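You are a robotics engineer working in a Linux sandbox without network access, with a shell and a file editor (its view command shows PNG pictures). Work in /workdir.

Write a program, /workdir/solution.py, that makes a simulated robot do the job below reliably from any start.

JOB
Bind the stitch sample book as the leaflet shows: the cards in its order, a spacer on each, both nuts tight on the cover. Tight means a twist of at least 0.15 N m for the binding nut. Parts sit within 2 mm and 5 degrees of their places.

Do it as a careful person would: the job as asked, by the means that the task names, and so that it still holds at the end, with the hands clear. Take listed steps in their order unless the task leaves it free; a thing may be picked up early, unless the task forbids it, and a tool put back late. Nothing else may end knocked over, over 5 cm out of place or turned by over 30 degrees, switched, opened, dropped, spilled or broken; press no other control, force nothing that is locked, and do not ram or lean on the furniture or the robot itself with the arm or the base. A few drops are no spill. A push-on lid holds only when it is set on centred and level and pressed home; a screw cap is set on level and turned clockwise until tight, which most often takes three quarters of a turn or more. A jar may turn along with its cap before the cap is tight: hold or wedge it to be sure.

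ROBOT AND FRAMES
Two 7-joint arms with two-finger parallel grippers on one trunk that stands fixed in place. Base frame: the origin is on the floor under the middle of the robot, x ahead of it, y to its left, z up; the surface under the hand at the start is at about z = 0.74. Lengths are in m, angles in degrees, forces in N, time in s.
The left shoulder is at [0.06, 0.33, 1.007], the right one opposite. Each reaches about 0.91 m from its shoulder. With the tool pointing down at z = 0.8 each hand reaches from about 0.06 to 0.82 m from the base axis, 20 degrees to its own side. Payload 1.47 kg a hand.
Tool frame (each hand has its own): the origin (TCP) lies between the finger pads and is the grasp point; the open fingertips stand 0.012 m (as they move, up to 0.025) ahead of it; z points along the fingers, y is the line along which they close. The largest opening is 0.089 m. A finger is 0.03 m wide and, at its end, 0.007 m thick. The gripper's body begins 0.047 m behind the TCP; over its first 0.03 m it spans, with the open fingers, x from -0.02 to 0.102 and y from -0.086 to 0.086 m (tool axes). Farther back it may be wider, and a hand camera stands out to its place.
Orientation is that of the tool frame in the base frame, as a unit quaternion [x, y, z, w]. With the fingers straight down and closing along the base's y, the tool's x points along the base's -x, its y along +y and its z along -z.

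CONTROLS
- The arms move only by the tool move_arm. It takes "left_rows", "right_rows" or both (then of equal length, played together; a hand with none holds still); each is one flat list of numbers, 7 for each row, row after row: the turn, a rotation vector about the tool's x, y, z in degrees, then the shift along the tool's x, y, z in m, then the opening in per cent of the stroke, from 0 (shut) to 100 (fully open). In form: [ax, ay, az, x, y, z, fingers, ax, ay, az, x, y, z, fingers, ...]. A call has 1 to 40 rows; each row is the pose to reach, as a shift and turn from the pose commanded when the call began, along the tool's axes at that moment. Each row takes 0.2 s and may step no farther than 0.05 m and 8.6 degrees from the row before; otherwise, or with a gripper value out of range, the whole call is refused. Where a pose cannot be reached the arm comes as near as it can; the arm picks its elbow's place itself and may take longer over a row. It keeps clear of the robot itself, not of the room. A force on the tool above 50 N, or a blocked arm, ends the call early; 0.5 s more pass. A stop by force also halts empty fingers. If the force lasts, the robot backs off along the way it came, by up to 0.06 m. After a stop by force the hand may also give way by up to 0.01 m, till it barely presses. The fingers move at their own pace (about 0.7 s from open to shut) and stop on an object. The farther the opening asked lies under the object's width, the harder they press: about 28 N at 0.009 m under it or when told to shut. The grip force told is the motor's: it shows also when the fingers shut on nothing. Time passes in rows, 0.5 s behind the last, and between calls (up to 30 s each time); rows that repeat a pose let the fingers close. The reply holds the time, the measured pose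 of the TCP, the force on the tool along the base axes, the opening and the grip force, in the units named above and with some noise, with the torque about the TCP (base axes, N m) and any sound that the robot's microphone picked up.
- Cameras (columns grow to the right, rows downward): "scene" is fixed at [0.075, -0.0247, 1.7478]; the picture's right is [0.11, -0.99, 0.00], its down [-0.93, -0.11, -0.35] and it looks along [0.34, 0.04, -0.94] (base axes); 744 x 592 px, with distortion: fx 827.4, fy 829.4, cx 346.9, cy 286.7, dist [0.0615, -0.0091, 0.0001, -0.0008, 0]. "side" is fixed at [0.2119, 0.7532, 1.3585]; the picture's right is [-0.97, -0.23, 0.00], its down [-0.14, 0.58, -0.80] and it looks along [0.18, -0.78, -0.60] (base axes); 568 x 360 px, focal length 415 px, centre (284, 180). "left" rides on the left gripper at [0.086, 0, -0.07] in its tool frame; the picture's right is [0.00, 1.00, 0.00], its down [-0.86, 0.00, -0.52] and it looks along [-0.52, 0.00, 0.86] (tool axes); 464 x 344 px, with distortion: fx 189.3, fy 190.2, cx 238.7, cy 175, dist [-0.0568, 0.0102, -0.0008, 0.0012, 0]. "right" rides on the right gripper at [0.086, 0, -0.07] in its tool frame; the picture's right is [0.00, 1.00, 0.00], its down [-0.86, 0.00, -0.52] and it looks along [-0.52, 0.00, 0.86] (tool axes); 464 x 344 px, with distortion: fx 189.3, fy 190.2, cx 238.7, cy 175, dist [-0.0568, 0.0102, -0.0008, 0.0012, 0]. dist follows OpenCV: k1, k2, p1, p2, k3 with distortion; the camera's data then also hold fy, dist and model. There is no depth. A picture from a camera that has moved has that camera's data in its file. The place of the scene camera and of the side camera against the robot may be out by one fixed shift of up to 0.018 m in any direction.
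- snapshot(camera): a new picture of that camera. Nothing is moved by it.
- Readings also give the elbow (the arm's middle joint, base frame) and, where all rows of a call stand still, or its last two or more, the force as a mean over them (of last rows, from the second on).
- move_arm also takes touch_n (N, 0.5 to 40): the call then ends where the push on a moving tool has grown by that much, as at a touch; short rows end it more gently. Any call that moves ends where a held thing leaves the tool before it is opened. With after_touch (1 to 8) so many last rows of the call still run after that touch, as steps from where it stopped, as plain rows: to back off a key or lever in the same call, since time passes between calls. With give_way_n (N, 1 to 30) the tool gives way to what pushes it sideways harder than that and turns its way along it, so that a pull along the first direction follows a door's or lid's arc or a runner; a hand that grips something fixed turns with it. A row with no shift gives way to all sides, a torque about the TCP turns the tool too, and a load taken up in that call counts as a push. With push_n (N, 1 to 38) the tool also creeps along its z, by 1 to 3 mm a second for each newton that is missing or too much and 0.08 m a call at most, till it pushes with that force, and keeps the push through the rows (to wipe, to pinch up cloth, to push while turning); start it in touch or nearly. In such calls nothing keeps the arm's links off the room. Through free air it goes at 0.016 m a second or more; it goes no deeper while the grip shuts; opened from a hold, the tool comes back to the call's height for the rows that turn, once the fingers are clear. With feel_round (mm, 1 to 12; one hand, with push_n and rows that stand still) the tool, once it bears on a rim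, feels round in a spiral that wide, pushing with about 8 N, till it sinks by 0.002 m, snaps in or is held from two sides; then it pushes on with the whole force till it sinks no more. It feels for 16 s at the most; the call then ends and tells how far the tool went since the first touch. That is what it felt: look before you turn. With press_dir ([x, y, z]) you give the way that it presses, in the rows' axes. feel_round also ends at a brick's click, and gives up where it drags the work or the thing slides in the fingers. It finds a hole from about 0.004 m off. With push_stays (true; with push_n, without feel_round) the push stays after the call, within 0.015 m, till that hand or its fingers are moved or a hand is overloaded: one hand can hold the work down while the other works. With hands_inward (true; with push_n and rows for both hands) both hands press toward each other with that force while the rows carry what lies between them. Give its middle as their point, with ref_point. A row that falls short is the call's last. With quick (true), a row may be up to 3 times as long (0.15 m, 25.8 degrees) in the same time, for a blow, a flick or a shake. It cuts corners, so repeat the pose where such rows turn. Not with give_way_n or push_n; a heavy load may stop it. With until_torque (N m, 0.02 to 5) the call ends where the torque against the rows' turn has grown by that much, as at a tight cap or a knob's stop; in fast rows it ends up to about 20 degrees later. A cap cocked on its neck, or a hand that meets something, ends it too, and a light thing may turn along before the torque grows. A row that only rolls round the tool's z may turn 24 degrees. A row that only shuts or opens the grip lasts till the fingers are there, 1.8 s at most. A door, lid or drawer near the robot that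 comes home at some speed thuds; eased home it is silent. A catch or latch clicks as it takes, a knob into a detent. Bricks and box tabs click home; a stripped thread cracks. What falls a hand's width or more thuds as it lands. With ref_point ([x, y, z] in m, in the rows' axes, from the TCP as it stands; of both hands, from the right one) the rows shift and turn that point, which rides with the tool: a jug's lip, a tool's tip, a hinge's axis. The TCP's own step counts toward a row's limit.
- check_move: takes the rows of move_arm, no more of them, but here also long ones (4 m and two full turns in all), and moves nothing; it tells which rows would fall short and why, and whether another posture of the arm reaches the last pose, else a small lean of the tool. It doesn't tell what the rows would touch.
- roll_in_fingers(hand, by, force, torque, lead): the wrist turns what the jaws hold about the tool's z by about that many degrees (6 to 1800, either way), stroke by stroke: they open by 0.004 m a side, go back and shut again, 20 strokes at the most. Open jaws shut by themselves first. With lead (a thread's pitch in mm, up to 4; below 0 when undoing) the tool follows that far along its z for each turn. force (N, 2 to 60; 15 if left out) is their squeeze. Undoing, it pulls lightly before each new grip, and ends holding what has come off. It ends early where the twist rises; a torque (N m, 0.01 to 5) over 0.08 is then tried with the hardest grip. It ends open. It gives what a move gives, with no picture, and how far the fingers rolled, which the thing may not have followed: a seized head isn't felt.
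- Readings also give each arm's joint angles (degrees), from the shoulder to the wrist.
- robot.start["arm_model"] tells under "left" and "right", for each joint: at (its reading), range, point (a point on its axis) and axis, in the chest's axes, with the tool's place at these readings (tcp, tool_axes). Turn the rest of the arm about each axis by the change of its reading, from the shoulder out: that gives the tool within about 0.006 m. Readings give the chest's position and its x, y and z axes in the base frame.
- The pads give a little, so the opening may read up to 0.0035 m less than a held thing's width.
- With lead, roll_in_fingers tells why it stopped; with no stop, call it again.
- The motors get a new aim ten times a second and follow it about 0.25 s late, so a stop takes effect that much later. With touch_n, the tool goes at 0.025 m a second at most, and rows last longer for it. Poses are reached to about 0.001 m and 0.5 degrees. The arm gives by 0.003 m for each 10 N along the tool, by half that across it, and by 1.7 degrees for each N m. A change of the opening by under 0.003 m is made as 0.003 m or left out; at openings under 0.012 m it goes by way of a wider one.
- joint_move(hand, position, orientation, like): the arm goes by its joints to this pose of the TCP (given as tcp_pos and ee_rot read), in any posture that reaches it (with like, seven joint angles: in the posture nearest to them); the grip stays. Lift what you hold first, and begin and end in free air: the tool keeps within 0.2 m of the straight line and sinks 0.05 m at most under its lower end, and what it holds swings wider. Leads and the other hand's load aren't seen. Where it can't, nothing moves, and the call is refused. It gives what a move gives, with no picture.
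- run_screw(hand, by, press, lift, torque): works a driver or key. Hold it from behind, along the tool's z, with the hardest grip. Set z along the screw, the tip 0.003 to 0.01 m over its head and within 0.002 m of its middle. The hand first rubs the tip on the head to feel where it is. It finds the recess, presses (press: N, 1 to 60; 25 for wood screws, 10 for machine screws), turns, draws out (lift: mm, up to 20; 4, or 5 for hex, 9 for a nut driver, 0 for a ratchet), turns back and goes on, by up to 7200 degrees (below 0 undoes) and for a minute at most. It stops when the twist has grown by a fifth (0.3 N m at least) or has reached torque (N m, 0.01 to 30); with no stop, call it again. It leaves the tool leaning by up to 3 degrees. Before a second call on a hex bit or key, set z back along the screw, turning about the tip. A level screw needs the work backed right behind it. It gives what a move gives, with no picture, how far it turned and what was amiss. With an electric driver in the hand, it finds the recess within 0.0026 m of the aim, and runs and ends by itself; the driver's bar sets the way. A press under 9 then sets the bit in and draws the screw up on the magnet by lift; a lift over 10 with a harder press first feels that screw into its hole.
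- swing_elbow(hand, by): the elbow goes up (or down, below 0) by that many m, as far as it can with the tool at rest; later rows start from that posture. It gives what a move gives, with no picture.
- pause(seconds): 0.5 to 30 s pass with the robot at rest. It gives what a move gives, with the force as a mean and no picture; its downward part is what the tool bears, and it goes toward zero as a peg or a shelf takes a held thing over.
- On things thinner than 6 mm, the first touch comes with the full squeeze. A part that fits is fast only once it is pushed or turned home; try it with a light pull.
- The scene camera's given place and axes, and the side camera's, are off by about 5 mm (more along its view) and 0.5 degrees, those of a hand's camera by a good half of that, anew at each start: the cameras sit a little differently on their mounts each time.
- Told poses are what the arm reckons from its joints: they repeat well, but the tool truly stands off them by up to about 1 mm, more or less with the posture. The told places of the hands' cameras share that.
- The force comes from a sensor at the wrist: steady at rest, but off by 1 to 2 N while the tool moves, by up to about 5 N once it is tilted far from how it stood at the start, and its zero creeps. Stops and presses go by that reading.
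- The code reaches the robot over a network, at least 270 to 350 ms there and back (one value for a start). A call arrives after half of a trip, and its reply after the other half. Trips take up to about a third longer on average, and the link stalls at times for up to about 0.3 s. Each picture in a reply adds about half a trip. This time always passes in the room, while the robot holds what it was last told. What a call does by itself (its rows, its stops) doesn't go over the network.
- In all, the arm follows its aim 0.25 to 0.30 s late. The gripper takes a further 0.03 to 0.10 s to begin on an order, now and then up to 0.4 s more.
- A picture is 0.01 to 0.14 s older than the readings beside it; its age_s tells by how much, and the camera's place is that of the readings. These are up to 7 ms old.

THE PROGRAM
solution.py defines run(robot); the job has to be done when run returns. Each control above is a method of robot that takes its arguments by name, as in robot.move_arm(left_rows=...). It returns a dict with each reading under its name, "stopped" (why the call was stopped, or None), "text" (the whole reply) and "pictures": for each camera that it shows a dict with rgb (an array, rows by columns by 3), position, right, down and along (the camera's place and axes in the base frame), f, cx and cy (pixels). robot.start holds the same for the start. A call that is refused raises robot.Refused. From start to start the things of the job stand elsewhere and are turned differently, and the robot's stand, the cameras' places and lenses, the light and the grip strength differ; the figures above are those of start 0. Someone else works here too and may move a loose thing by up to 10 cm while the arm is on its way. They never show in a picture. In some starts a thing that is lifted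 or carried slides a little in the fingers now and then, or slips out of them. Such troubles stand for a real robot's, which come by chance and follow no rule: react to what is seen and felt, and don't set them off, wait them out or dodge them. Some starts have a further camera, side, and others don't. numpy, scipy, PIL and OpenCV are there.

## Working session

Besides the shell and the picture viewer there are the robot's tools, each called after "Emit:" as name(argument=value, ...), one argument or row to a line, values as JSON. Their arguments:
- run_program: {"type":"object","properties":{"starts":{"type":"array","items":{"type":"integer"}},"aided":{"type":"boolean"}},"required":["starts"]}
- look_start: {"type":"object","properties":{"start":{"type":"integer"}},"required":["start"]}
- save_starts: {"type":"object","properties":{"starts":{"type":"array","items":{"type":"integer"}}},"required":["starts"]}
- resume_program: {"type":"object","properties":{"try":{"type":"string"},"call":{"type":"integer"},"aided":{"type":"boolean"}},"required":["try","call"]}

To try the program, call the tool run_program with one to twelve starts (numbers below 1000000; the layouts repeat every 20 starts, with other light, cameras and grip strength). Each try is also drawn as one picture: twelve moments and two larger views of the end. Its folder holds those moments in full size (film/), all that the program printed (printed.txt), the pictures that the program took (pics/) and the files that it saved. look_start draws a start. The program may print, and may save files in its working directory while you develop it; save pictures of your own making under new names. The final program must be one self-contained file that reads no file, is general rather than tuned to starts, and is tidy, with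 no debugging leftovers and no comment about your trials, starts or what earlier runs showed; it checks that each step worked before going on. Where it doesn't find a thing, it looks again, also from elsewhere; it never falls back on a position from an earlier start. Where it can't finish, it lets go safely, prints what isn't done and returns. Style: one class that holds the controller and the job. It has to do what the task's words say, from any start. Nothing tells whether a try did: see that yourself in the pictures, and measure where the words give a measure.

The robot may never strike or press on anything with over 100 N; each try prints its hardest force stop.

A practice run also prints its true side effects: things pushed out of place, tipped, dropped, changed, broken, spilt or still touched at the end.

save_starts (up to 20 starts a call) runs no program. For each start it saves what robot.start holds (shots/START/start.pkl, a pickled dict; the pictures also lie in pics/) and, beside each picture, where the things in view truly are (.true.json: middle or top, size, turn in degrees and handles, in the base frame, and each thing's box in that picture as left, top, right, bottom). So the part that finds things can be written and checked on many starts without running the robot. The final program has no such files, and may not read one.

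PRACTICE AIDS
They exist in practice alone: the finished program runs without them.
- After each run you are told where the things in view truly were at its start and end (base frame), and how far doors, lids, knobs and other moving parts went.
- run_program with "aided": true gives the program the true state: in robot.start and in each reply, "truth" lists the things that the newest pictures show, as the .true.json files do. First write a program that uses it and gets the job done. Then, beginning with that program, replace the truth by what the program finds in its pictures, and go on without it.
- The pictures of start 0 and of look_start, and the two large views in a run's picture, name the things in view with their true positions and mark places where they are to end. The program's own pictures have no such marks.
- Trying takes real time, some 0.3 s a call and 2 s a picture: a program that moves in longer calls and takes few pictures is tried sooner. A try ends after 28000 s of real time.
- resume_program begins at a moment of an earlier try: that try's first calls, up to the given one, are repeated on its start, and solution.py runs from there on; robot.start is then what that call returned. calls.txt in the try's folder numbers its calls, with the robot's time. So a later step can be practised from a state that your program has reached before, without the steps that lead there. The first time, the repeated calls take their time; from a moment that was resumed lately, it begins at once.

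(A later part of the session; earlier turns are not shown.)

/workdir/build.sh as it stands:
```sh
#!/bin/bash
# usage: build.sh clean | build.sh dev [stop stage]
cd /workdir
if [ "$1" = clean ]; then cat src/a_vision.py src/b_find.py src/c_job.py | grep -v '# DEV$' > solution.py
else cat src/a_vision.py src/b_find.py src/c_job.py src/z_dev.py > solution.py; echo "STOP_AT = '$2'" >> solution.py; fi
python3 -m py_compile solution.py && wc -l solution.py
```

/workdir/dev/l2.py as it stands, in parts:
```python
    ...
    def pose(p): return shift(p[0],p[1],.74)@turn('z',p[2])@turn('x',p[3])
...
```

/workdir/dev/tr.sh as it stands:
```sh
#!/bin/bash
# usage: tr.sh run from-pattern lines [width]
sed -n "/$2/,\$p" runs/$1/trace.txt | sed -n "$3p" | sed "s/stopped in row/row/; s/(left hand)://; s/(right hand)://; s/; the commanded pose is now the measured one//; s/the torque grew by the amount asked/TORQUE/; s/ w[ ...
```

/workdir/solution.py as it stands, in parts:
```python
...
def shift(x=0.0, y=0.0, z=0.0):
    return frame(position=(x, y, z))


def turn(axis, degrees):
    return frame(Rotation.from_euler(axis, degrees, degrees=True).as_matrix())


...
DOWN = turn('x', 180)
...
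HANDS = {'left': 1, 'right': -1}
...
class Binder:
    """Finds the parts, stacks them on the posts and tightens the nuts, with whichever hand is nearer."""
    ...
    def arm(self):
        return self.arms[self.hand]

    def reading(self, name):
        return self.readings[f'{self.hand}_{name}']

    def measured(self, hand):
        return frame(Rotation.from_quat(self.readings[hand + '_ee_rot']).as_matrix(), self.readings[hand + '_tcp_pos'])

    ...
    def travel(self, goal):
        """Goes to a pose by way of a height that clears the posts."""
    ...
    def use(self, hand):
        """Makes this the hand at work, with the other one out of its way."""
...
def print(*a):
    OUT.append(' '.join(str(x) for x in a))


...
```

Emit:
run_program(
  starts=[17,0],
)

```text
start 17: the program ran to its end; ended at 66 s after 20 calls; force stops 0; side effects: none; picture: runs/015_start17/film.png
truly, at the start (base frame, m): sample card middle [0.448, -0.225, 0.758], turned -90.0 degrees; spacer strip middle [0.48, 0.17, 0.756], turned 0.0 degrees; sample card middle [0.648, 0.345, 0.758], turned -90.0 degrees; spacer strip middle [0.48, 0.115, 0.756], turned 0.0 degrees; sample card middle [0.648, -0.225, 0.758], turned -90.0 degrees; spacer strip middle [0.48, 0.06, 0.756], turned 0.0 degrees; sample card middle [0.448, 0.345, 0.758], turned -90.0 degrees; spacer strip middle [0.48, 0.005, 0.756], turned 0.0 degrees; sample card middle [0.548, 0.345, 0.758], turned -90.0 degrees; spacer strip middle [0.48, -0.05, 0.756], turned 0.0 degrees; front cover middle [0.548, -0.225, 0.756], turned -90.0 degrees; binding nut middle [0.692, 0.071, 0.752], turned 116.0 degrees; binding nut middle [0.734, -0.153, 0.746], turned 103.0 degrees; book parts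 board middle [0.548, 0.06, 0.747], turned -90.0 degrees; back cover middle [0.623, 0.06, 0.768], turned -90.0 degrees
truly, at the end (base frame, m): sample card middle [0.448, -0.225, 0.758], turned -90.0 degrees; spacer strip middle [0.48, 0.17, 0.756], turned 0.0 degrees; sample card middle [0.648, 0.345, 0.758], turned -90.0 degrees; spacer strip middle [0.48, 0.115, 0.756], turned 0.0 degrees; sample card middle [0.648, -0.225, 0.758], turned -90.0 degrees; spacer strip middle [0.48, 0.06, 0.756], turned 0.0 degrees; sample card middle [0.448, 0.345, 0.758], turned -90.0 degrees; spacer strip middle [0.48, 0.005, 0.756], turned 0.0 degrees; sample card middle [0.548, 0.345, 0.758], turned -90.0 degrees; spacer strip middle [0.48, -0.05, 0.756], turned 0.0 degrees; front cover middle [0.548, -0.225, 0.756], turned -90.0 degrees; binding nut middle [0.692, 0.071, 0.752], turned 116.0 degrees; binding nut middle [0.734, -0.153, 0.746], turned 103.0 degrees; back cover middle [0.623, 0.06, 0.768], turned -90.0 degrees; book parts board middle [0.548, 0.06, 0.747], turned -90.0 degrees; sample book leaflet middle [0.869, 0.117, 0.873], turned -87.0 degrees
EXP hover l t7.3 [0.6  0.03 0.9 ] [ 39  33 -14  84   8  64 -66] [0.22 0.21 1.23] 
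EXP near l t10.4 [0.45 0.34 0.84] [ 25  -3 -28 144  -2  39 -90] [0.1  0.34 1.3 ] 
EXP back l t13.5 [0.6  0.03 0.9 ] [ 40  33 -14  84   8  64 -66] [0.22 0.21 1.23] 
EXP near l t16.5 [0.4  0.28 0.84] [ 33 -13 -26 153  -9  39 -75] [0.06 0.36 1.3 ] 
EXP back l t19.6 [0.6  0.03 0.9 ] [ 39  33 -14  84   8  64 -66] [0.22 0.21 1.23] 
EXP near l t22.7 [0.3  0.2  0.84] [ 42 -28 -16 166 -11  42 -54] [-0.    0.4   1.29] 
EXP back l t25.8 [0.6  0.03 0.9 ] [ 42  33 -16  84  10  64 -67] [0.22 0.21 1.22] 
EXP near l t29.4 [0.35 0.4  0.84] [ 19 -25 -36 160 -22  43 -88] [-0.01  0.39  1.29] 
EXP back l t33.0 [0.6  0.03 0.9 ] [ 42  33 -17  84  10  64 -67] [0.22 0.21 1.23] 
EXP hover r t40.4 [ 0.6  -0.03  0.9 ] [ 51  35 -30  84  18  66 -72] [ 0.21 -0.19  1.22] 
EXP near r t43.5 [ 0.45 -0.34  0.84] [ 43  -4 -45 144  -5  40 -88] [ 0.1  -0.35  1.3 ] 
EXP back r t46.6 [ 0.6  -0.03  0.9 ] [ 51  36 -30  83  19  66 -72] [ 0.21 -0.18  1.22] 
EXP near r t49.7 [ 0.4  -0.28  0.84] [ 50 -15 -43 152 -16  40 -69] [ 0.06 -0.38  1.3 ] 
EXP back r t52.8 [ 0.6  -0.03  0.9 ] [ 52  36 -31  83  19  66 -72] [ 0.21 -0.18  1.22] 
EXP near r t55.9 [ 0.3  -0.2   0.84] [ 56 -31 -31 165 -22  44 -45] [ 0.02 -0.44  1.28] 
EXP back r t58.9 [ 0.6  -0.03  0.9 ] [ 53  36 -33  83  20  66 -72] [ 0.21 -0.18  1.22] 
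EXP near r t62.6 [ 0.35 -0.4   0.84] [ 33 -30 -50 159 -33  46 -79] [-0.02 -0.43  1.28] 
EXP back r t66.3 [ 0.6  -0.03  0.9 ] [ 55  37 -35  83  22  67 -73] [ 0.21 -0.18  1.22] 
wall 63.17498016357422 epoch 1798146403.4306703

start 0: the program ran to its end; ended at 67 s after 20 calls; force stops 0; side effects: none; picture: runs/015_start0/film.png
truly, at the start (base frame, m): sample card middle [0.348, -0.275, 0.758], turned -90.0 degrees; spacer strip middle [0.38, 0.12, 0.756], turned 0.0 degrees; sample card middle [0.548, 0.295, 0.758], turned -90.0 degrees; spacer strip middle [0.38, 0.065, 0.756], turned 0.0 degrees; sample card middle [0.548, -0.275, 0.758], turned -90.0 degrees; spacer strip middle [0.38, 0.01, 0.756], turned 0.0 degrees; sample card middle [0.348, 0.295, 0.758], turned -90.0 degrees; spacer strip middle [0.38, -0.045, 0.756], turned 0.0 degrees; sample card middle [0.448, 0.295, 0.758], turned -90.0 degrees; spacer strip middle [0.38, -0.1, 0.756], turned 0.0 degrees; front cover middle [0.448, -0.275, 0.756], turned -90.0 degrees; binding nut middle [0.604, 0.235, 0.752], turned -105.0 degrees; binding nut middle [0.335, -0.134, 0.752], turned -99.0 degrees; book parts board middle [0.448, 0.01, 0.747], turned -90.0 degrees; sample book leaflet middle [0.747, -0.022, 0.873], turned -90.0 degrees; back cover middle [0.523, 0.01, 0.768], turned -90.0 degrees
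truly, at the end (base frame, m): sample card middle [0.348, -0.275, 0.758], turned -90.0 degrees; spacer strip middle [0.38, 0.12, 0.756], turned 0.0 degrees; sample card middle [0.548, 0.295, 0.758], turned -90.0 degrees; spacer strip middle [0.38, 0.065, 0.756], turned 0.0 degrees; sample card middle [0.548, -0.275, 0.758], turned -90.0 degrees; spacer strip middle [0.38, 0.01, 0.756], turned 0.0 degrees; sample card middle [0.348, 0.295, 0.758], turned -90.0 degrees; spacer strip middle [0.38, -0.045, 0.756], turned 0.0 degrees; sample card middle [0.448, 0.295, 0.758], turned -90.0 degrees; spacer strip middle [0.38, -0.1, 0.756], turned 0.0 degrees; front cover middle [0.448, -0.275, 0.756], turned -90.0 degrees; binding nut middle [0.604, 0.235, 0.752], turned -105.0 degrees; binding nut middle [0.335, -0.134, 0.752], turned -99.0 degrees; sample book leaflet middle [0.747, -0.022, 0.873], turned -90.0 degrees; back cover middle [0.523, 0.01, 0.768], turned -90.0 degrees; book parts board middle [0.448, 0.01, 0.747], turned -90.0 degrees
EXP hover l t7.2 [0.6  0.03 0.9 ] [ 40  33 -14  84   9  64 -66] [0.22 0.21 1.23] 
EXP near l t10.3 [0.45 0.34 0.84] [ 26  -4 -28 144  -2  40 -91] [0.1  0.34 1.3 ] 
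EXP back l t13.4 [0.6  0.03 0.9 ] [ 41  33 -15  84   9  64 -66] [0.22 0.21 1.23] 
EXP near l t16.5 [0.4  0.28 0.84] [ 34 -13 -27 153  -9  39 -75] [0.06 0.36 1.3 ] 
EXP back l t19.6 [0.6  0.03 0.9 ] [ 42  33 -17  84  10  64 -67] [0.22 0.21 1.23] 
EXP near l t22.7 [0.3  0.2  0.84] [ 43 -28 -17 166 -12  42 -53] [0.   0.41 1.29] 
EXP back l t25.8 [0.6  0.03 0.9 ] [ 42  33 -18  84  10  65 -67] [0.22 0.2  1.22] 
EXP near l t29.4 [0.35 0.4  0.84] [ 20 -26 -37 161 -23  43 -86] [-0.01  0.39  1.29] 
EXP back l t33.1 [0.6  0.03 0.9 ] [ 43  33 -18  84  11  65 -67] [0.22 0.2  1.22] 
EXP hover r t40.5 [ 0.6  -0.03  0.9 ] [-122  -38  141   83   25   67  -75] [ 0.2  -0.17  1.21] 
EXP near r t43.6 [ 0.45 -0.34  0.84] [-122    6  120  144   -8   40  -86] [ 0.09 -0.36  1.3 ] 
EXP back r t46.6 [ 0.6  -0.03  0.9 ] [-121  -39  139   83   26   68  -76] [ 0.2  -0.17  1.21] 
EXP near r t49.9 [ 0.4  -0.28  0.84] [-120   19  126  152  -24   42  -64] [ 0.06 -0.41  1.29] 
EXP back r t53.0 [ 0.6  -0.03  0.9 ] [-120  -40  137   83   28   69  -77] [ 0.2  -0.16  1.21] 
EXP near r t56.0 [ 0.3  -0.2   0.84] [-114   34  138  164  -31   47  -39] [ 0.04 -0.47  1.27] 
EXP back r t59.1 [ 0.6  -0.03  0.9 ] [-119  -40  135   83   29   69  -78] [ 0.2  -0.16  1.21] 
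EXP near r t62.8 [ 0.35 -0.4   0.84] [-139   36  122  159  -41   51  -73] [-0.02 -0.46  1.26] 
EXP back r t66.5 [ 0.6  -0.03  0.9 ] [-118  -41  134   83   30   70  -78] [ 0.2  -0.16  1.2 ] 
wall 64.73410677909851 epoch 1798146403.3101256
```

```bash
cd /workdir; cat > exp/p1.py <<'E'

def make(robot):
    b = Binder(robot)
    return SimpleNamespace(run=lambda: experiment(b))

def show(b, tag):
    print('EXP', tag, b.hand[0], 't%.1f' % b.readings['clock'], np.round(b.reading('tcp_pos'), 3), np.round(b.reading('joint angles')).astype(int), np.round(b.reading('elbow'), 2), (b.readings['stopped'] or '')[:30])

def jm(b, pose, like=None):
    k = {} if like is None else dict(like=list(map(float, like)))
    try:
        b.readings = b.robot.joint_move(hand=b.hand, position=pose[:3, 3].tolist(), orientation=Rotation.from_matrix(pose[:3, :3]).as_quat().tolist(), **k)
        b.arm.aim = b.measured(b.hand)
        show(b, 'jm ok')
        return True
    except b.robot.Refused as e:
        print('EXP refused', str(e)[:120])

def experiment(b):
    for hand, s in HANDS.items():
        b.use(hand)
        hover = shift(0.60, 0.03 * s, 0.90) @ turn('z', -90 * s) @ DOWN
        b.travel(hover); show(b, 'hover')
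        canon = np.array(b.reading('joint angles'))
        for near in ((0.45, 0.345), (0.43, 0.3), (0.47, 0.3)):
            b.travel(shift(near[0], near[1] * s, 0.84) @ turn('z', 90 * s) @ DOWN)
            b.travel(shift(near[0], near[1] * s, 0.84) @ turn('z', -90 * s) @ DOWN); show(b, 'near')
            b.travel(hover); show(b, 'back')
            if np.abs(np.array(b.reading('joint angles')) - canon)[:3].max() > 70:
                if not jm(b, hover, canon):
                    mid = shift(0.46, 0.25 * s, 0.98) @ turn('z', -90 * s) @ DOWN
                    b.travel(mid); show(b, 'mid')
                    jm(b, mid, canon)
                    b.travel(hover); show(b, 'back2')
E
./build.sh dev ''; cat exp/p1.py >> solution.py
```

```text
1699 solution.py
```

Emit:
run_program(
  starts=[17,0],
)

```text
start 17: the program ran to its end; ended at 125 s after 37 calls; force stops 0; side effects: none; picture: runs/016_start17/film.png
truly, at the start (base frame, m): sample card middle [0.448, -0.225, 0.758], turned -90.0 degrees; spacer strip middle [0.48, 0.17, 0.756], turned 0.0 degrees; sample card middle [0.648, 0.345, 0.758], turned -90.0 degrees; spacer strip middle [0.48, 0.115, 0.756], turned 0.0 degrees; sample card middle [0.648, -0.225, 0.758], turned -90.0 degrees; spacer strip middle [0.48, 0.06, 0.756], turned 0.0 degrees; sample card middle [0.448, 0.345, 0.758], turned -90.0 degrees; spacer strip middle [0.48, 0.005, 0.756], turned 0.0 degrees; sample card middle [0.548, 0.345, 0.758], turned -90.0 degrees; spacer strip middle [0.48, -0.05, 0.756], turned 0.0 degrees; front cover middle [0.548, -0.225, 0.756], turned -90.0 degrees; binding nut middle [0.692, 0.071, 0.752], turned 116.0 degrees; binding nut middle [0.734, -0.153, 0.746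], turned 103.0 degrees; book parts board middle [0.548, 0.06, 0.747], turned -90.0 degrees; back cover middle [0.623, 0.06, 0.768], turned -90.0 degrees
truly, at the end (base frame, m): sample card middle [0.448, -0.225, 0.758], turned -90.0 degrees; spacer strip middle [0.48, 0.17, 0.756], turned 0.0 degrees; sample card middle [0.648, 0.345, 0.758], turned -90.0 degrees; spacer strip middle [0.48, 0.115, 0.756], turned 0.0 degrees; sample card middle [0.648, -0.225, 0.758], turned -90.0 degrees; spacer strip middle [0.48, 0.06, 0.756], turned 0.0 degrees; sample card middle [0.448, 0.345, 0.758], turned -90.0 degrees; spacer strip middle [0.48, 0.005, 0.756], turned 0.0 degrees; sample card middle [0.548, 0.345, 0.758], turned -90.0 degrees; spacer strip middle [0.48, -0.05, 0.756], turned 0.0 degrees; front cover middle [0.548, -0.225, 0.756], turned -90.0 degrees; binding nut middle [0.692, 0.071, 0.752], turned 116.0 degrees; binding nut middle [0.734, -0.153, 0.746], turned 103.0 degrees; back cover middle [0.623, 0.06, 0.768], turned -90.0 degrees; book parts board middle [0.548, 0.06, 0.747], turned -90.0 degrees; sample book leaflet middle [0.869, 0.117, 0.873], turned -87.0 degrees
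EXP hover l t7.3 [0.6  0.03 0.9 ] [ 39  32 -14  84   8  64 -66] [0.22 0.21 1.23] 
EXP near l t20.9 [0.45 0.34 0.84] [ 60  -6 -62 144  -9  40 -86] [0.1  0.36 1.3 ] 
EXP back l t24.2 [0.6  0.03 0.9 ] [ 59  39 -41  83  27  68 -76] [0.2  0.16 1.21] 
EXP near l t37.8 [0.43 0.3  0.84] [ 126   12 -121  147   16   40  -97] [0.08 0.28 1.3 ] 
EXP back l t40.8 [0.6  0.03 0.9 ] [ 171  -46 -124   82  -38   72  -40] [0.29 0.32 1.19] 
EXP jm ok l t44.6 [0.6  0.03 0.9 ] [ 38  33 -11  84   7  64 -65] [0.23 0.21 1.23] 
EXP near l t58.2 [0.47 0.3  0.84] [ 36   1 -32 140   1  40 -86] [0.12 0.32 1.3 ] 
EXP back l t61.1 [0.6  0.03 0.9 ] [ 44  33 -20  84  12  64 -68] [0.22 0.2  1.23] 
EXP hover r t68.5 [ 0.6  -0.03  0.9 ] [ 51  36 -30  83  18  66 -72] [ 0.21 -0.18  1.22] 
EXP near r t82.0 [ 0.45 -0.34  0.84] [ 122    5 -124  144    7   39  -97] [ 0.1  -0.31  1.3 ] 
EXP back r t85.1 [ 0.6  -0.03  0.9 ] [ 170  -46 -123   82  -39   73  -39] [ 0.29 -0.32  1.19] 
EXP jm ok r t88.7 [ 0.6  -0.03  0.9 ] [ 52  36 -31  83  19  66 -72] [ 0.21 -0.18  1.22] 
EXP near r t102.4 [ 0.43 -0.3   0.84] [ 89 -48 -82 143 -56  62 -44] [ 0.11 -0.54  1.21] 
EXP back r t105.5 [ 0.6  -0.03  0.9 ] [ 166  -54 -111   81  -50   79  -35] [ 0.31 -0.34  1.16] 
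EXP jm ok r t108.7 [ 0.6  -0.03  0.9 ] [ 52  36 -32  83  19  66 -72] [ 0.21 -0.18  1.22] 
EXP near r t122.3 [ 0.47 -0.3   0.84] [ 68   2 -64 139   2  40 -88] [ 0.12 -0.32  1.3 ] 
EXP back r t125.1 [ 0.6  -0.03  0.9 ] [ 61  40 -45  83  30  69 -78] [ 0.2  -0.16  1.21] 
wall 125.99558734893799 epoch 1798146542.4094992

start 0: the program ran to its end; ended at 124 s after 37 calls; force stops 0; side effects: none; picture: runs/016_start0/film.png
truly, at the start (base frame, m): sample card middle [0.348, -0.275, 0.758], turned -90.0 degrees; spacer strip middle [0.38, 0.12, 0.756], turned 0.0 degrees; sample card middle [0.548, 0.295, 0.758], turned -90.0 degrees; spacer strip middle [0.38, 0.065, 0.756], turned 0.0 degrees; sample card middle [0.548, -0.275, 0.758], turned -90.0 degrees; spacer strip middle [0.38, 0.01, 0.756], turned 0.0 degrees; sample card middle [0.348, 0.295, 0.758], turned -90.0 degrees; spacer strip middle [0.38, -0.045, 0.756], turned 0.0 degrees; sample card middle [0.448, 0.295, 0.758], turned -90.0 degrees; spacer strip middle [0.38, -0.1, 0.756], turned 0.0 degrees; front cover middle [0.448, -0.275, 0.756], turned -90.0 degrees; binding nut middle [0.604, 0.235, 0.752], turned -105.0 degrees; binding nut middle [0.335, -0.134, 0.752], turned -99.0 degrees; book parts board middle [0.448, 0.01, 0.747], turned -90.0 degrees; sample book leaflet middle [0.747, -0.022, 0.873], turned -90.0 degrees; back cover middle [0.523, 0.01, 0.768], turned -90.0 degrees
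truly, at the end (base frame, m): sample card middle [0.348, -0.275, 0.758], turned -90.0 degrees; spacer strip middle [0.38, 0.12, 0.756], turned 0.0 degrees; sample card middle [0.548, 0.295, 0.758], turned -90.0 degrees; spacer strip middle [0.38, 0.065, 0.756], turned 0.0 degrees; sample card middle [0.548, -0.275, 0.758], turned -90.0 degrees; spacer strip middle [0.38, 0.01, 0.756], turned 0.0 degrees; sample card middle [0.348, 0.295, 0.758], turned -90.0 degrees; spacer strip middle [0.38, -0.045, 0.756], turned 0.0 degrees; sample card middle [0.448, 0.295, 0.758], turned -90.0 degrees; spacer strip middle [0.38, -0.1, 0.756], turned 0.0 degrees; front cover middle [0.448, -0.275, 0.756], turned -90.0 degrees; binding nut middle [0.604, 0.235, 0.752], turned -105.0 degrees; binding nut middle [0.335, -0.134, 0.752], turned -99.0 degrees; sample book leaflet middle [0.747, -0.022, 0.873], turned -90.0 degrees; back cover middle [0.523, 0.01, 0.768], turned -90.0 degrees; book parts board middle [0.448, 0.01, 0.747], turned -90.0 degrees
EXP hover l t7.2 [0.6  0.03 0.9 ] [ 40  33 -14  84   8  65 -66] [0.22 0.21 1.23] 
EXP near l t20.7 [0.45 0.34 0.84] [ 65  -8 -68 143 -11  40 -84] [0.1  0.37 1.3 ] 
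EXP back l t23.7 [0.6  0.03 0.9 ] [ 60  40 -44  83  29  69 -77] [0.2  0.16 1.21] 
EXP near l t37.2 [0.43 0.3  0.84] [ 124   13 -118  147   18   41  -99] [0.08 0.27 1.3 ] 
EXP back l t40.3 [0.6  0.03 0.9 ] [ 171  -45 -125   82  -38   72  -40] [0.29 0.32 1.19] 
EXP jm ok l t44.0 [0.6  0.03 0.9 ] [ 39  33 -13  84   8  64 -65] [0.22 0.21 1.22] 
EXP near l t57.5 [0.47 0.3  0.84] [ 38   1 -33 139   1  40 -86] [0.12 0.32 1.3 ] 
EXP back l t60.3 [0.6  0.03 0.9 ] [ 44  34 -21  84  13  65 -68] [0.22 0.2  1.22] 
EXP hover r t67.7 [ 0.6  -0.03  0.9 ] [-122  -39  139   83   26   68  -76] [ 0.2  -0.17  1.21] 
EXP near r t81.2 [ 0.45 -0.34  0.84] [-63  -6  61 143   8  40 -99] [ 0.1  -0.31  1.3 ] 
EXP back r t84.2 [ 0.6  -0.03  0.9 ] [ -5  42  49  83 -32  70 -43] [ 0.28 -0.31  1.2 ] 
EXP jm ok r t87.8 [ 0.6  -0.03  0.9 ] [-119  -40  136   83   29   68  -77] [ 0.2  -0.16  1.21] 
EXP near r t101.3 [ 0.43 -0.3   0.84] [-53 -12  58 147  16  41 -98] [ 0.07 -0.27  1.3 ] 
EXP back r t104.4 [ 0.6  -0.03  0.9 ] [ -5  43  50  82 -33  71 -42] [ 0.29 -0.31  1.2 ] 
EXP jm ok r t107.8 [ 0.6  -0.03  0.9 ] [-120  -40  136   82   28   69  -77] [ 0.2  -0.16  1.21] 
EXP near r t121.4 [ 0.47 -0.3   0.84] [-97  -4 101 139   7  40 -91] [ 0.12 -0.3   1.3 ] 
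EXP back r t124.3 [ 0.6  -0.03  0.9 ] [-116  -43  130   82   34   70  -80] [ 0.19 -0.15  1.2 ] 
wall 128.8737781047821 epoch 1798146543.1555502
```

```bash
cd /workdir; for s in 0 2 3 5 9 14 18; do grep -A5 "^post" runs/014_start$s/trace.txt | grep "touch_n" | sed 's/ w[0-9]* / /' | cut -c1-170; done; for s in 3 5 9 14; do echo "== $s"; grep -A40 "left the tool\|held thing" runs/014_start$s/trace.txt | grep -v PIC | grep -E "^[a-z]|held thing|left the|TOUCH|/1[0-9] " | head -24 | cut -c1-170; done
```

```text
   #305 t635 l n8 (0.5434 -0.0403 0.8197) y-90 j20 e[0.1 0.2 -0.0 | -0.00 -0.16 -0.31] F(-1 -0.6 -0.8) Tz0.02 g23.7/17 {'touch_n': 3}  stopped in row 8 (left hand): TOUCH
   #347 t748 r n8 (0.5444 0.0613 0.82) y90 j-25 e[-0.3 -0.2 0.0 | -0.00 0.00 0.08] F(-0.4 -0.6 0.3) Tz0.02 g23.7/17 {'touch_n': 3}  stopped in row 8 (right hand): TOUCH 
   #325 t656 r n8 (0.5937 -0.1402 0.8189) y90 j-31 e[-0.1 -0.3 0.0 | 0.08 -0.24 -0.16] F(0.4 -0.3 -0.3) Tz0.00 g23.9/17 {'touch_n': 3}  stopped in row 8 (right hand): TOU
   #366 t765 r n8 (0.5935 -0.0397 0.8199) y90 j-26 e[0.1 -0.4 0.0 | -0.00 0.00 0.31] F(0.1 -0.4 -2.7) Tz-0.02 g23.6/17 {'touch_n': 3}  stopped in row 8 (right hand): TOUC
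   #291 t608 r n8 (0.5938 -0.0387 0.8203) y90 j-79 e[0.1 -0.2 0.0 | -0.23 -0.08 -0.16] F(0.7 -0.7 0.2) Tz0.02 g22.1/17 {'touch_n': 3}  stopped in row 8 (right hand): TOUC
   #333 t724 l n8 (0.5939 0.0607 0.8194) y-90 j31 e[0.1 0.4 -0.0 | 0.15 -0.00 0.16] F(-0.4 0.4 -0.3) Tz-0.02 g23.7/17 {'touch_n': 3}  stopped in row 8 (left hand): TOUCH 
   #317 t671 l n8 (0.4926 -0.1406 0.8198) y-90 j22 e[0.2 -0.5 -0.0 | -0.16 -0.00 0.00] F(-0.4 0.1 0.7) Tz0.01 g23.8/14 {'touch_n': 3}  stopped in row 8 (left hand): TOUCH
   #359 t784 r n8 (0.4933 -0.0402 0.8187) y90 j-11 e[-0.1 0.0 0.0 | -0.16 -0.00 0.16] F(-0.2 0.7 0.2) Tz-0.02 g23.0/14 {'touch_n': 3}  stopped in row 8 (right hand): TOUC
   #302 t617 r n8 (0.5938 -0.088 0.8211) y90 j-32 e[-0.2 0.1 -0.0 | -0.00 -0.16 -0.16] F(0.1 0.2 0.1) Tz-0.01 g22.4/15 {'touch_n': 3}  stopped in row 8 (right hand): TOUC
   #265 t567 r n8 (0.6432 -0.1887 0.8197) y90 j-96 e[0.0 0.3 -0.0 | -0.16 0.00 -0.16] F(0.1 -0.2 0.1) Tz0.00 g24.0/16 {'touch_n': 3}  stopped in row 8 (right hand): TOUCH
   #306 t676 r n8 (0.6429 -0.0878 0.8195) y90 j-88 e[-0.2 0.7 -1.4 | -0.16 0.00 0.08] F(0.3 -0.3 1.6) Tz0.01 g23.1/16 {'touch_n': 3}   
   #342 t703 r n8 (0.6439 -0.0377 0.819) y90 j-57 e[-0.3 0.1 -0.1 | -0.16 -0.00 -0.08] F(-0.1 0 0.4) Tz-0.01 g23.8/16 {'touch_n': 3}  stopped in row 8 (right hand): TOUCH
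   #414 t872 l n8 (0.643 0.06 0.8197) y-90 j75 e[-0.1 -0.0 -0.0 | 0.23 -0.08 -0.16] F(1.3 0.2 0) Tz0.02 g23.8/18 {'touch_n': 3}  stopped in row 8 (left hand): TOUCH 
== 3
   #77 t186 w332 l n11 (0.5608 0.0089 0.8265) y-90 j31 e[0.7 0.1 0.5 | -0.00 0.00 0.18] F(0 0.6 -0.1) Tz0.00 g48.6/0   stopped in row 11 (left hand): the held thing left 
held card 0.36 [13.8 0.7 -0.4 | -0.28 32.65 0.59] [561.4 -3.9 810.0 | 25.30 25.81 -86.66]
survey front cover 1 ()
survey spacer 1 ((1 [429.6 8.9 758.9 | 0.10 -0.18 0.01] 0) (1 [429.3 -45.8 758.0 | -0.07 0.10 0.37] 0) (1 [429.3 64.1 758.9 | -0.00 -0.06 0.22] 0))
survey nut 1 ()
survey card 3 ((0.84 [554.3 7.1 760.1 | 1.04 -1.23 -83.99] 1))
plan (left True True -1.997 False True True [0.1 0.5 18.9 | -1.45 0.20 -0.00])
held card 0.89 [0.1 -0.0 -0.4 | 0.52 0.24 0.14] [561.1 10.1 809.4 | 0.87 -0.34 -89.33]
jig 0.69 [0.1 -0.1 0.0 | 0.00 0.00 -0.00]
held card 0.79 [0.1 -0.0 -0.0 | 0.36 0.02 0.03] [572.7 10.2 788.4 | 0.09 -0.37 -89.80]
pressed 2 0 -0.5
survey spacer 1 ((1 [430.7 9.9 758.5 | 0.07 0.12 0.21] 0) (1 [430.0 120.2 758.5 | -0.00 0.08 0.23] 0) (1 [430.4 64.9 758.2 | -0.01 0.01 0.24] 0))
== 5
   #147 t344 w594 l n12 (0.3985 0.0216 0.8371) y-91 j39 e[-0.7 -0.6 -0.1 | -0.18 -0.22 -0.13] F(0.2 -0.3 0.3) Tz-0.01 g47.2/0   stopped in row 6 (left hand): the held thi
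held card 0.42 [-29.6 -1.7 -4.2 | 0.88 -29.88 -0.73] [396.6 51.1 817.6 | -22.92 -23.96 -88.92]
survey front cover 1 ()
survey spacer 1 ((1 [328.9 -89.7 758.7 | 0.00 0.11 -0.53] 0) (1 [329.5 -34.6 758.7 | -0.09 0.12 -0.44] 0))
survey nut 1 ()
survey card 3 ((0.85 [374.4 63.3 761.6 | 2.71 2.07 -90.99] 3))
plan (left True True -1.676 False False True [-0.9 0.1 15.8 | -0.38 -3.04 0.01])
   #158 t368 w641 l n2 (0.3744 0.0634 0.7782) y-91 j39 e[0.0 0.0 -0.8 | -0.08 -0.24 -0.03] F(-0.1 -0.2 0.6) Tz0.00 g56.2/19    
   #159 t370 w645 l n6 (0.3742 0.0633 0.8368) y-91 j49 e[0.1 0.2 0.2 | 0.10 -0.20 -0.11] F(-0.3 -0.5 -0.3) Tz0.00 g56.2/18    
   #160 t373 w650 l n8 (0.4615 -0.0883 0.8262) y-91 j30 e[-0.4 -0.2 0.3 | -0.01 0.12 0.14] F(-0.4 -0.3 -0.1) Tz-0.01 g56.2/18    
held card 0.91 [0.1 -0.3 0.1 | -0.09 0.22 -0.05] [461.0 -89.6 809.7 | -0.01 0.23 -90.72]
jig 0.5 [0.3 -0.0 0.0 | 0.00 0.00 0.00]
   #162 t376 w656 l n7 (0.4739 -0.0887 0.8151) y-90 j31 e[0.1 -0.3 0.3 | -0.10 -0.10 0.02] F(0 -0.2 -0.2) Tz-0.01 g56.2/18    
   #163 t378 w661 l n6 (0.4742 -0.0886 0.8048) y-90 j31 e[-0.0 -0.6 0.1 | -0.09 -0.08 0.18] F(-0.3 0 -0.2) Tz0.00 g56.2/19 {'touch_n': 3}   
held card 0.95 [0.2 0.0 0.1 | 0.17 -0.03 -0.01] [473.8 -90.1 788.8 | 0.10 0.06 -90.71]
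   #165 t380 w670 l n8 (0.4743 -0.0888 0.8018) y-90 j30 e[0.2 -0.7 0.1 | -0.16 -0.16 0.01] F(-0.2 -0.1 0.2) Tz0.00 g56.2/19 {'touch_n': 3}  stopped in row 4 (left hand): 
   #166 t382 w677 l n6 (0.4739 -0.0882 0.7899) y-90 j30 e[-0.5 -0.3 0.7 | -0.24 -0.08 0.01] F(-0.3 -0.2 -0.2) Tz0.00 g56.2/19 {'touch_n': 4}   
   #171 t391 w696 l n4 (0.4978 -0.0899 0.7947) y-91 j31 e[-0.1 -0.6 -1.4 | 0.24 0.08 -0.06] F(-0.3 0.5 1.9) Tz-0.01 g0.0/18 {'touch_n': 4}   
pressed 6 0 -0.6
survey spacer 1 ((1 [330.2 -34.7 758.9 | 0.00 0.06 -0.54] 0) (0.98 [329.8 -89.7 759.0 | -0.05 0.02 -0.57] 0))
plan (left True False 0.297 False False True [0.0 0.0 19.0 | -0.00 0.00 0.00])
== 9
   #84 t200 w333 l n11 (0.561 -0.0403 0.8251) y-90 j55 e[1.1 -0.6 0.1 | 0.00 0.00 -0.06] F(-0.2 0.1 0.3) Tz0.00 g47.2/0   stopped in row 10 (left hand): the held thing le
held card 0.41 [14.9 -0.1 -2.9 | 0.51 23.69 -0.70] [561.2 -55.9 806.7 | 18.97 18.44 -89.08]
survey front cover 1 ()
survey spacer 1 ((1 [429.3 -96.5 758.6 | 0.03 -0.07 0.09] 0) (1 [429.3 -41.8 759.1 | 0.13 -0.13 0.11] 0) (0.98 [429.1 13.4 759.0 | 0.09 -0.09 0.03] 0))
survey nut 1 ((0.63 [559.5 -175.2 760.1 | -0.02 -0.04 0.00] 0))
survey card 3 ((0.9 [561.1 -48.2 759.9 | 0.64 -0.82 -90.86] 1))
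plan (left True False 0.7946 False True True [0.0 0.0 19.0 | -0.00 0.00 -0.00])
   #98 t227 w381 l n2 (0.5611 -0.0483 0.7777) y-91 j55 e[0.2 0.0 -0.1 | -0.19 -0.06 0.09] F(0.2 -0.1 0.2) Tz0.00 g56.0/19    
   #99 t229 w385 l n6 (0.5611 -0.0484 0.8367) y-91 j55 e[0.3 0.0 0.1 | -0.16 -0.05 0.07] F(-0.4 0 -0.3) Tz0.01 g56.0/19    
   #100 t231 w388 l n4 (0.5606 -0.0407 0.8283) y-90 j54 e[0.1 0.1 0.4 | 0.00 -0.00 -0.18] F(-0.2 0.3 -0.5) Tz0.01 g56.0/19    
held card 0.88 [0.9 -0.5 1.6 | 1.39 0.20 -0.06] [560.1 -41.6 810.9 | 1.28 -0.83 -89.85]
jig 0.89 [0.2 -0.1 0.0 | 0.00 0.00 0.00]
   #102 t234 w395 l n7 (0.5736 -0.0397 0.8159) y-90 j56 e[-0.1 -0.1 0.2 | 0.41 -0.04 -0.13] F(0 0 -0.1) Tz0.01 g56.0/18    
   #103 t236 w398 l n6 (0.5736 -0.0401 0.8051) y-90 j56 e[0.3 -0.1 0.5 | 0.33 -0.03 -0.10] F(-0.1 -0.1 -0.3) Tz0.00 g56.0/19 {'touch_n': 3}   
held card 0.8 [-0.1 -0.0 -0.0 | 0.61 -0.16 -0.02] [573.1 -40.9 788.2 | 0.66 -0.81 -89.86]
   #105 t240 w406 l n14 (0.5736 -0.04 0.7777) y-90 j56 e[0.2 -0.1 -0.0 | 0.33 -0.03 -0.10] F(-0.1 0.3 -0.3) Tz0.01 g56.0/19 {'touch_n': 3}   
   #108 t245 w413 l n3 (0.5972 -0.0401 0.8366) y-90 j56 e[-0.3 -0.5 0.2 | -0.16 -0.00 0.09] F(-0.2 0.4 -0.2) Tz0.00 g0.0/18    
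   #109 t248 w417 l n10 (0.597 -0.0406 0.787) y-90 j57 e[0.2 -0.3 0.1 | -0.16 -0.00 0.09] F(-0.3 0.3 -0.1) Tz0.00 g0.0/18 {'touch_n': 4}   
   #110 t249 w420 l n3 (0.5969 -0.0405 0.7826) y-90 j57 e[0.1 -0.2 -1.5 | -0.08 0.08 0.09] F(-0.9 1 2.5) Tz0.00 g0.0/18 {'touch_n': 4}   
pressed 2 0 -0.5
   #111 t251 w423 l n6 (0.597 -0.0404 0.8366) y-90 j57 e[0.0 -0.3 0.2 | -0.16 -0.00 0.09] F(0.3 0.4 0.2) Tz0.01 g0.0/18    
survey spacer 1 ((1 [430.4 69.5 759.1 | 0.00 0.14 0.07] 0) (1 [430.6 14.7 759.4 | -0.04 -0.00 0.13] 0) (0.95 [430.6 -40.7 758.7 | -0.12 -0.04 0.26] 0))
== 14
   #36 t104 w180 r n7 (0.6236 -0.139 0.8155) y-90 j79 e[0.4 -0.4 -0.0 | 0.19 -0.36 -0.24] F(0.2 -0.2 -0.1) Tz0.00 g49.1/0   stopped in row 6 (right hand): the held thing 
survey front cover 1 ()
survey spacer 1 ()
survey nut 1 ((0.69 [646.0 -10.3 759.7 | -0.10 0.01 0.00] 0))
survey card 3 ((0.87 [623.4 -139.7 754.3 | 0.31 -0.27 -89.32] 0))
plan (right True True -5.328 False True True [-0.0 0.1 17.7 | -0.37 -0.02 0.00])
pressed 0 0 0.1
survey spacer 1 ((0.98 [479.1 -139.0 758.4 | 0.06 0.13 0.44] 0) (0.96 [480.5 -249.4 759.3 | -0.01 -0.09 0.34] 0) (0.96 [479.8 -194.5 759.3 | 0.06 0.05 0.36] 0))
plan (right True False 0.241 False False True [0.0 0.0 19.0 | -0.00 -0.00 0.00])
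   #53 t141 w248 r n2 (0.4803 -0.2495 0.7779) y0 j-17 e[-0.2 0.1 0.1 | -0.23 0.23 -0.00] F(0.3 0.1 0) Tz0.00 g16.0/18    
   #54 t143 w252 r n6 (0.4801 -0.2495 0.837) y0 j-8 e[-0.3 0.1 -0.0 | -0.18 0.18 -0.00] F(0.1 0.3 -0.2) Tz-0.01 g16.0/18    
   #55 t147 w259 r n15 (0.6309 -0.1392 0.8293) y-90 j79 e[0.2 0.1 -0.4 | 0.23 0.10 -0.25] F(0.1 0.2 -0.4) Tz0.00 g16.0/18    
held spacer 0.87 [0.3 0.1 0.3 | -0.01 0.22 0.29] [631.1 -139.3 811.0 | 0.28 -0.08 -89.05]
jig 1 [0.2 0.1 0.0 | 0.00 0.00 0.00]
   #57 t150 w265 r n7 (0.6433 -0.1385 0.8178) y-90 j80 e[-0.3 -0.4 -0.2 | -0.27 -0.12 -0.05] F(0 0.1 -0.3) Tz0.01 g16.0/18    
   #58 t152 w269 r n6 (0.6425 -0.1391 0.8066) y-90 j79 e[0.4 0.5 0.5 | -0.22 -0.10 -0.04] F(0.5 -0.1 -0.3) Tz0.00 g16.0/18 {'touch_n': 3}   
held spacer 0.8 [0.1 -0.1 0.1 | 0.01 0.00 0.01] [642.9 -139.3 788.0 | -0.20 0.18 -89.53]
   #60 t156 w278 r n13 (0.643 -0.1385 0.7812) y-90 j79 e[-0.2 -0.0 0.2 | -0.30 -0.02 -0.04] F(-0.3 0.1 -0.2) Tz0.00 g16.0/18 {'touch_n': 3}   
```

```bash
cd /workdir; for s in 0 2 3 5 9 14 18; do grep "^calibrated" runs/014_start$s/trace.txt | awk '{printf "%s z=%s  ", $2, $14}'; echo; grep -A7 "^post" runs/014_start$s/trace.txt | grep "touch_n\|n[0-9] (.*/1[0-9]  *$" | awk '{printf "%s:%s,%s,F%s ", $4,$8,$13,$20} END {print ""}'; done; dev/tr.sh 014_start9 "^post" 1,24 150
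```

```text
left z=750.2  right z=749.9  
l:0.8449),0.4,F-1.4) l:0.8278),-0.5,F-1.2) l:0.8197),-0.0,F-0.8) r:0.844),0.8,F0) r:0.8262),0.7,F-0.1) r:0.82),0.0,F0.3) 
right z=749.9  left z=749.6  
r:0.8441),0.6,F-1.2) r:0.8262),0.5,F-1.1) r:0.8189),0.0,F-0.3) r:0.8453),-0.4,F-1.1) r:0.8265),0.2,F-1.2) r:0.8199),0.0,F-2.7) 
left z=750.0  right z=750.7  
r:0.8461),-0.3,F-0.3) r:0.8282),-0.7,F-0.3) r:0.8203),0.0,F0.2) l:0.8449),0.1,F-0.5) l:0.8274),-0.4,F-0.7) l:0.8194),-0.0,F-0.3) 
right z=749.7  left z=750.0  
l:0.8449),0.1,F-0.2) l:0.8271),0.1,F-0.1) l:0.8198),-0.0,F0.7) r:0.8448),-0.1,F-0.3) r:0.8259),0.0,F-0.3) r:0.8187),0.0,F0.2) 
right z=750.4  left z=749.8  
r:0.8446),0.7,F-0.5) r:0.8285),0.1,F-0.7) r:0.8211),-0.0,F0.1) 
right z=750.0  left z=750.5  
r:0.8454),-0.4,F-0.4) r:0.8274),-0.3,F-0.2) r:0.8197),-0.0,F0.1) r:0.845),-0.1,F-0.6) r:0.8269),0.2,F-0.4) r:0.8195),-1.4,F1.6) 
right z=750.0  left z=750.0  
r:0.8449),0.1,F-0.2) r:0.8265),0.1,F0.2) r:0.819),-0.1,F0.4) l:0.8444),0.7,F-0.7) l:0.8269),0.2,F-0.3) l:0.8197),-0.0,F0) 
post [0.1 0.8 0.0 | 0.00 0.00 0.00]
 #300 t612 r n5 (0.5933 -0.0876 0.8446) y90 j-33 e[0.2 -0.4 0.7 | -0.00 -0.16 -0.16] F(0 -0.3 -0.5) Tz-0.01 g22.4/13 
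 #301 t614 r n6 (0.5939 -0.0876 0.8285) y90 j-32 e[0.2 0.2 0.1 | -0.00 -0.16 -0.16] F(-0.2 -0.1 -0.7) Tz0.00 g22.4/14 
 #302 t617 r n8 (0.5938 -0.088 0.8211) y90 j-32 e[-0.2 0.1 -0.0 | -0.00 -0.16 -0.16] F(0.1 0.2 0.1) Tz-0.01 g22.4/15 t3 row 8 TOUCH 
 #303 PIC 58 right
hole 9.496651
nut [-0.0 0.0 0.0 | -0.00 -0.00 -0.00]
 #304 t619 r n2 (0.5939 -0.0881 0.8211) y90 j-32 e[-0.3 0.2 -0.0 | -0.00 -0.16 -0.16] F(0.2 -0.1 0) Tz-0.01 g37.6/0 
 #305 t620 r n3 (0.5933 -0.0888 0.819) y90 j-32 e[-0.2 -0.3 0.3 | -0.00 -0.16 -0.16] F(0.2 -0.1 -0.4) Tz-0.01 g37.6/0 
 #306 t623 r n7 (0.5941 -0.0889 0.8201) y-134 j-165 e[-0.2 -0.6 -0.9 | -0.19 -0.22 -0.32] F(-0.4 0.4 0) Tz0.00 g37.6/0 
 #307 t627 r n15 (0.5936 -0.0883 0.818) y-110 j155 e[-0.3 0.2 -0.1 | -0.28 -0.17 0.32] F(0.1 -0.7 -0.6) Tz0.01 g22.4/12 q0.1 
stroke 154.7 None
 #308 t631 r n15 (0.5941 -0.0887 0.8178) y-148 j-151 e[-0.4 -0.2 0.1 | -0.31 -0.08 0.09] F(-0.2 -0.1 -0.4) Tz-0.02 g35.6/0 
 #309 t636 r n15 (0.5935 -0.0885 0.817) y-124 j167 e[-0.0 0.3 0.1 | -0.14 -0.05 0.02] F(-0.1 -0.3 -0.4) Tz-0.03 g22.0/12 q0.1 
stroke 166.8 None
 #310 t640 r n15 (0.594 -0.0886 0.8181) y-149 j-150 e[-0.3 -0.0 -1.0 | -0.11 -0.14 0.07] F(-0.1 -0.1 -0.6) Tz-0.01 g35.6/0 
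 #311 t644 r n15 (0.5936 -0.0908 0.8167) y-125 j168 e[1.9 -1.0 -0.2 | -0.34 0.14 0.14] F(-1.1 -3.1 -0.4) Tz0.00 g22.0/11 q0.1 
stroke 168.2 None
 #312 t649 r n16 (0.5933 -0.0883 0.8164) y-149 j-150 e[0.2 0.6 0.1 | -0.34 -0.06 -0.11] F(0.5 0.3 -0.4) Tz-0.01 g35.6/0 
 #313 t654 r n15 (0.5937 -0.0876 0.8154) y-125 j169 e[-0.8 0.6 0.4 | 0.03 -0.17 0.31] F(1.8 1.3 -0.1) Tz-0.02 g22.0/10 q0.1 
stroke 169 None
 #314 t658 r n16 (0.5936 -0.088 0.8153) y-147 j-151 e[-0.2 0.6 0.5 | -0.19 0.09 -0.14] F(-0.3 -0.1 -0.6) Tz-0.01 g35.6/0 
 #315 t662 r n15 (0.5931 -0.0896 0.8148) y-123 j168 e[1.3 -0.1 0.1 | 0.11 0.24 0.31] F(-0.9 -2.8 -0.9) Tz0.02 g22.0/12 q0.1 
stroke 168.1 None
```

```bash
cd /workdir; dev/tr.sh 014_start18 "^plan (right True True -0.0009" 1,8 200;  dev/tr.sh 014_start18 "^survey nut 3 ((0.48" 1,16 170; dev/tr.sh 014_start2 "^survey nut 3 ((0.51" 1,14 170; grep -n "def outlooks" -A16 src/c_job.py
```

```text
plan (right True True -0.0009675 True False True [-1.3 18.8 9.5 | -44.26 41.32 86.10])
 #323 t672 r n23 (0.6962 -0.0177 0.8467) y17 j10 e[-11.0 -39.5 -5.6 | 14.04 4.33 130.57] F(-0.1 0.1 0.1) Tz0.01 g38.0/0 ASTRAY ['right hand out of reach, approached as far as the arm can: row 6 (row 6
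 #324 t673 r n27 (0.6958 -0.0172 0.8367) y25 j3 e[19.6 -47.5 -3.9 | 20.38 2.39 159.35] F(0 0.1 0.2) Tz0.00 g38.0/0 ASTRAY ['right hand out of reach, approached as far as the arm can: row 3 (row 3: the
 #325 t674 r n22 (0.6941 -0.0162 0.8363) y28 j-1 e[8.3 -46.3 -64.6 | 19.93 2.73 155.60] F(0.2 0.2 0.3) Tz0.01 g38.0/0 t4 ASTRAY ['right hand out of reach, approached as far as the arm can: row 1 (row 
 #326 t676 r n3 (0.6943 -0.0164 0.8361) y28 j-1 e[0.1 0.3 0.9 | 0.00 -0.00 0.11] F(0.2 0 0.1) Tz0.01 g38.0/0 
 #327 t678 r n7 (0.6303 -0.1927 0.8501) y15 j-2 e[0.2 0.5 -0.1 | 0.00 0.00 0.07] F(-0.1 -0.2 0.3) Tz0.01 g88.8/0 
 #328 PIC 73 right
 #329 t680 r n4 (0.6783 -0.1387 0.8492) y15 j2 e[0.6 0.8 0.8 | 0.00 -0.00 0.05] F(0 -0.1 0.4) Tz0.00 g88.8/0 
survey nut 3 ((0.48 [719.8 30.2 751.9 | 37.93 27.56 82.92] 43))
plan (left True True 3.592 True True True [1.4 20.2 10.5 | -36.64 48.91 90.34])
 #388 t820 l n7 (0.7122 0.0305 0.837) y-175 j149 e[-0.2 0.2 0.0 | 0.25 0.18 0.02] F(1.4 0.6 -0.4) Tz-0.02 g38.0/0 
 #389 t823 l n13 (0.7118 0.0301 0.7761) y-175 j148 e[0.3 -0.1 0.2 | 0.25 0.18 0.02] F(1.7 0.7 -0.3) Tz0.00 g38.0/0 t4 
 #390 t825 l n3 (0.7118 0.0299 0.7726) y-175 j148 e[-0.0 -0.3 -1.3 | 0.14 0.17 0.03] F(1.4 0.3 2.3) Tz0.01 g38.0/0 t3 
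 #391 t826 l n3 (0.7117 0.0303 0.7738) y-175 j148 e[0.3 0.1 -0.1 | 0.14 0.17 0.03] F(1.5 0.5 -0.4) Tz0.00 g38.0/0 
 #392 t828 l n2 (0.7122 0.0299 0.7743) y-175 j148 e[-0.3 -0.4 -0.5 | -0.00 0.13 0.04] F(1.5 0.2 1.9) Tz0.00 g22.4/14 
 #393 t831 l n7 (0.7116 0.0301 0.8363) y-175 j148 e[0.5 -0.0 0.6 | -0.00 0.11 0.03] F(1.2 0.1 -0.9) Tz0.00 g22.4/14 
 #394 t832 l n3 (0.7116 0.0302 0.8363) y-175 j148 e[0.4 0.1 0.6 | -0.00 0.09 0.02] F(1.4 0.2 -0.9) Tz0.00 g22.4/14 
aside [-123.2 41.1 15.6 | 16.49 -30.75 -93.50]
 #395 t836 l n17 (0.6643 0.119 0.837) y-90 j69 e[0.4 0.1 -0.2 | -0.09 0.01 0.26] F(1.3 0.1 -0.8) Tz0.10 g22.4/13 
 #396 t840 l n15 (0.6644 0.1192 0.778) y-90 j67 e[0.1 0.0 -0.2 | -0.09 0.01 0.26] F(1.5 0.2 -0.8) Tz0.11 g22.4/14 t3 
 #397 t842 l n2 (0.6644 0.1192 0.7779) y-90 j67 e[0.2 0.0 -0.1 | -0.35 0.01 -0.18] F(1.3 0.4 -0.5) Tz0.11 g37.6/0 
 #398 t844 l n6 (0.6642 0.1195 0.8375) y-90 j68 e[-0.3 0.2 -0.4 | -0.28 0.01 -0.14] F(1.6 0.3 -0.6) Tz0.13 g37.6/0 
 #399 t846 l n8 (0.6848 0.1879 0.8502) y-110 j106 e[0.2 0.2 -0.2 | 0.17 -0.44 0.27] F(1.2 0.5 -0.6) Tz0.02 g88.8/0 
 #400 PIC 89 left
survey nut 3 ((0.51 [669.6 115.8 754.1 | 35.62 26.67 65.17] 42))
plan (left True True -0.2564 True False True [-0.7 14.6 12.3 | -28.28 -38.65 -97.22])
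 #294 t596 l n7 (0.6674 0.1166 0.8366) y-34 j10 e[0.3 -0.1 -0.0 | 0.19 -0.18 -0.15] F(0.1 0.4 1.4) Tz0.00 g38.0/0 
 #295 t600 l n13 (0.6669 0.1167 0.7725) y-34 j10 e[-0.2 0.1 0.5 | 0.19 -0.18 -0.15] F(-0.2 0.3 1) Tz0.00 g38.0/0 t4 
 #296 t602 l n2 (0.6671 0.1162 0.7738) y-34 j10 e[0.3 0.4 -0.8 | 0.25 0.04 -0.04] F(-0.4 0.3 3.5) Tz0.00 g22.3/14 
 #297 t604 l n7 (0.6671 0.1169 0.8362) y-34 j10 e[-0.2 -0.3 0.4 | 0.17 -0.08 -0.03] F(0 0.1 0.6) Tz-0.01 g22.3/14 
 #298 t605 l n3 (0.6671 0.1169 0.8361) y-34 j10 e[-0.1 -0.2 0.5 | 0.13 -0.06 -0.02] F(-0.2 0.2 0.8) Tz-0.01 g22.3/14 
aside [-141.1 41.9 14.5 | 13.02 -26.31 -167.63]
 #299 t608 l n10 (0.6044 0.0497 0.8369) y-0 j-48 e[-0.2 -0.1 -0.4 | -0.42 -0.10 -0.11] F(-0.1 0.6 0.6) Tz-0.04 g22.3/14 
 #300 t612 l n16 (0.6048 0.0497 0.777) y-0 j-52 e[0.0 -0.1 0.1 | 0.01 0.01 0.10] F(0 0.2 1) Tz-0.03 g22.3/14 t3 row 16 TOUCH 
 #301 t614 l n2 (0.6048 0.0497 0.777) y-0 j-52 e[0.0 -0.1 0.1 | 0.01 0.01 0.10] F(-0.3 0.3 1.5) Tz-0.02 g37.6/0 
 #302 t616 l n6 (0.6049 0.0497 0.8363) y-0 j-48 e[0.0 -0.1 0.3 | 0.01 0.01 0.08] F(-0.2 0.4 1.1) Tz-0.03 g37.6/0 
 #303 t619 l n11 (0.5723 0.093 0.8496) y-45 j16 e[-0.1 0.1 -0.0 | -0.04 -0.11 -0.23] F(-0.1 0.3 0.8) Tz0.00 g88.7/0 
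 #304 PIC 72 left
288:    def outlooks(self):
289-        """Pictures of the work place, each from somewhere else."""
290-        x, y = self.book[:2, 3] if self.book[0, 3] else (0.5, 0.0)
291-        hands = sorted(HANDS, key=lambda hand: hand != self.hand)
292-        yield self.look('scene')
293-        for hand in hands:
294-            yield self.overlook(hand, x - 0.06, y + HANDS[hand] * 0.17, 0.2)
295-        self.park()
296-        yield self.look('scene')
297-        for hand, (ahead, aside) in itertools.product(hands[::-1], ((0.03, 0.0), (-0.18, 0.05), (-0.16, 0.28), (0.03, 0.28))):
298-            yield self.overlook(hand, x + ahead, np.clip(y + HANDS[hand] * aside, -0.45, 0.45), 0.15)
299-
300-    # ------------------------------------------------------------ keeping track of the parts
301-
302-    def seat(self, layer):
303-        return self.book @ shift(y=CARD.spine - LAYERS[layer].spine, z=(layer + 1) * CARD.height)
304-
```

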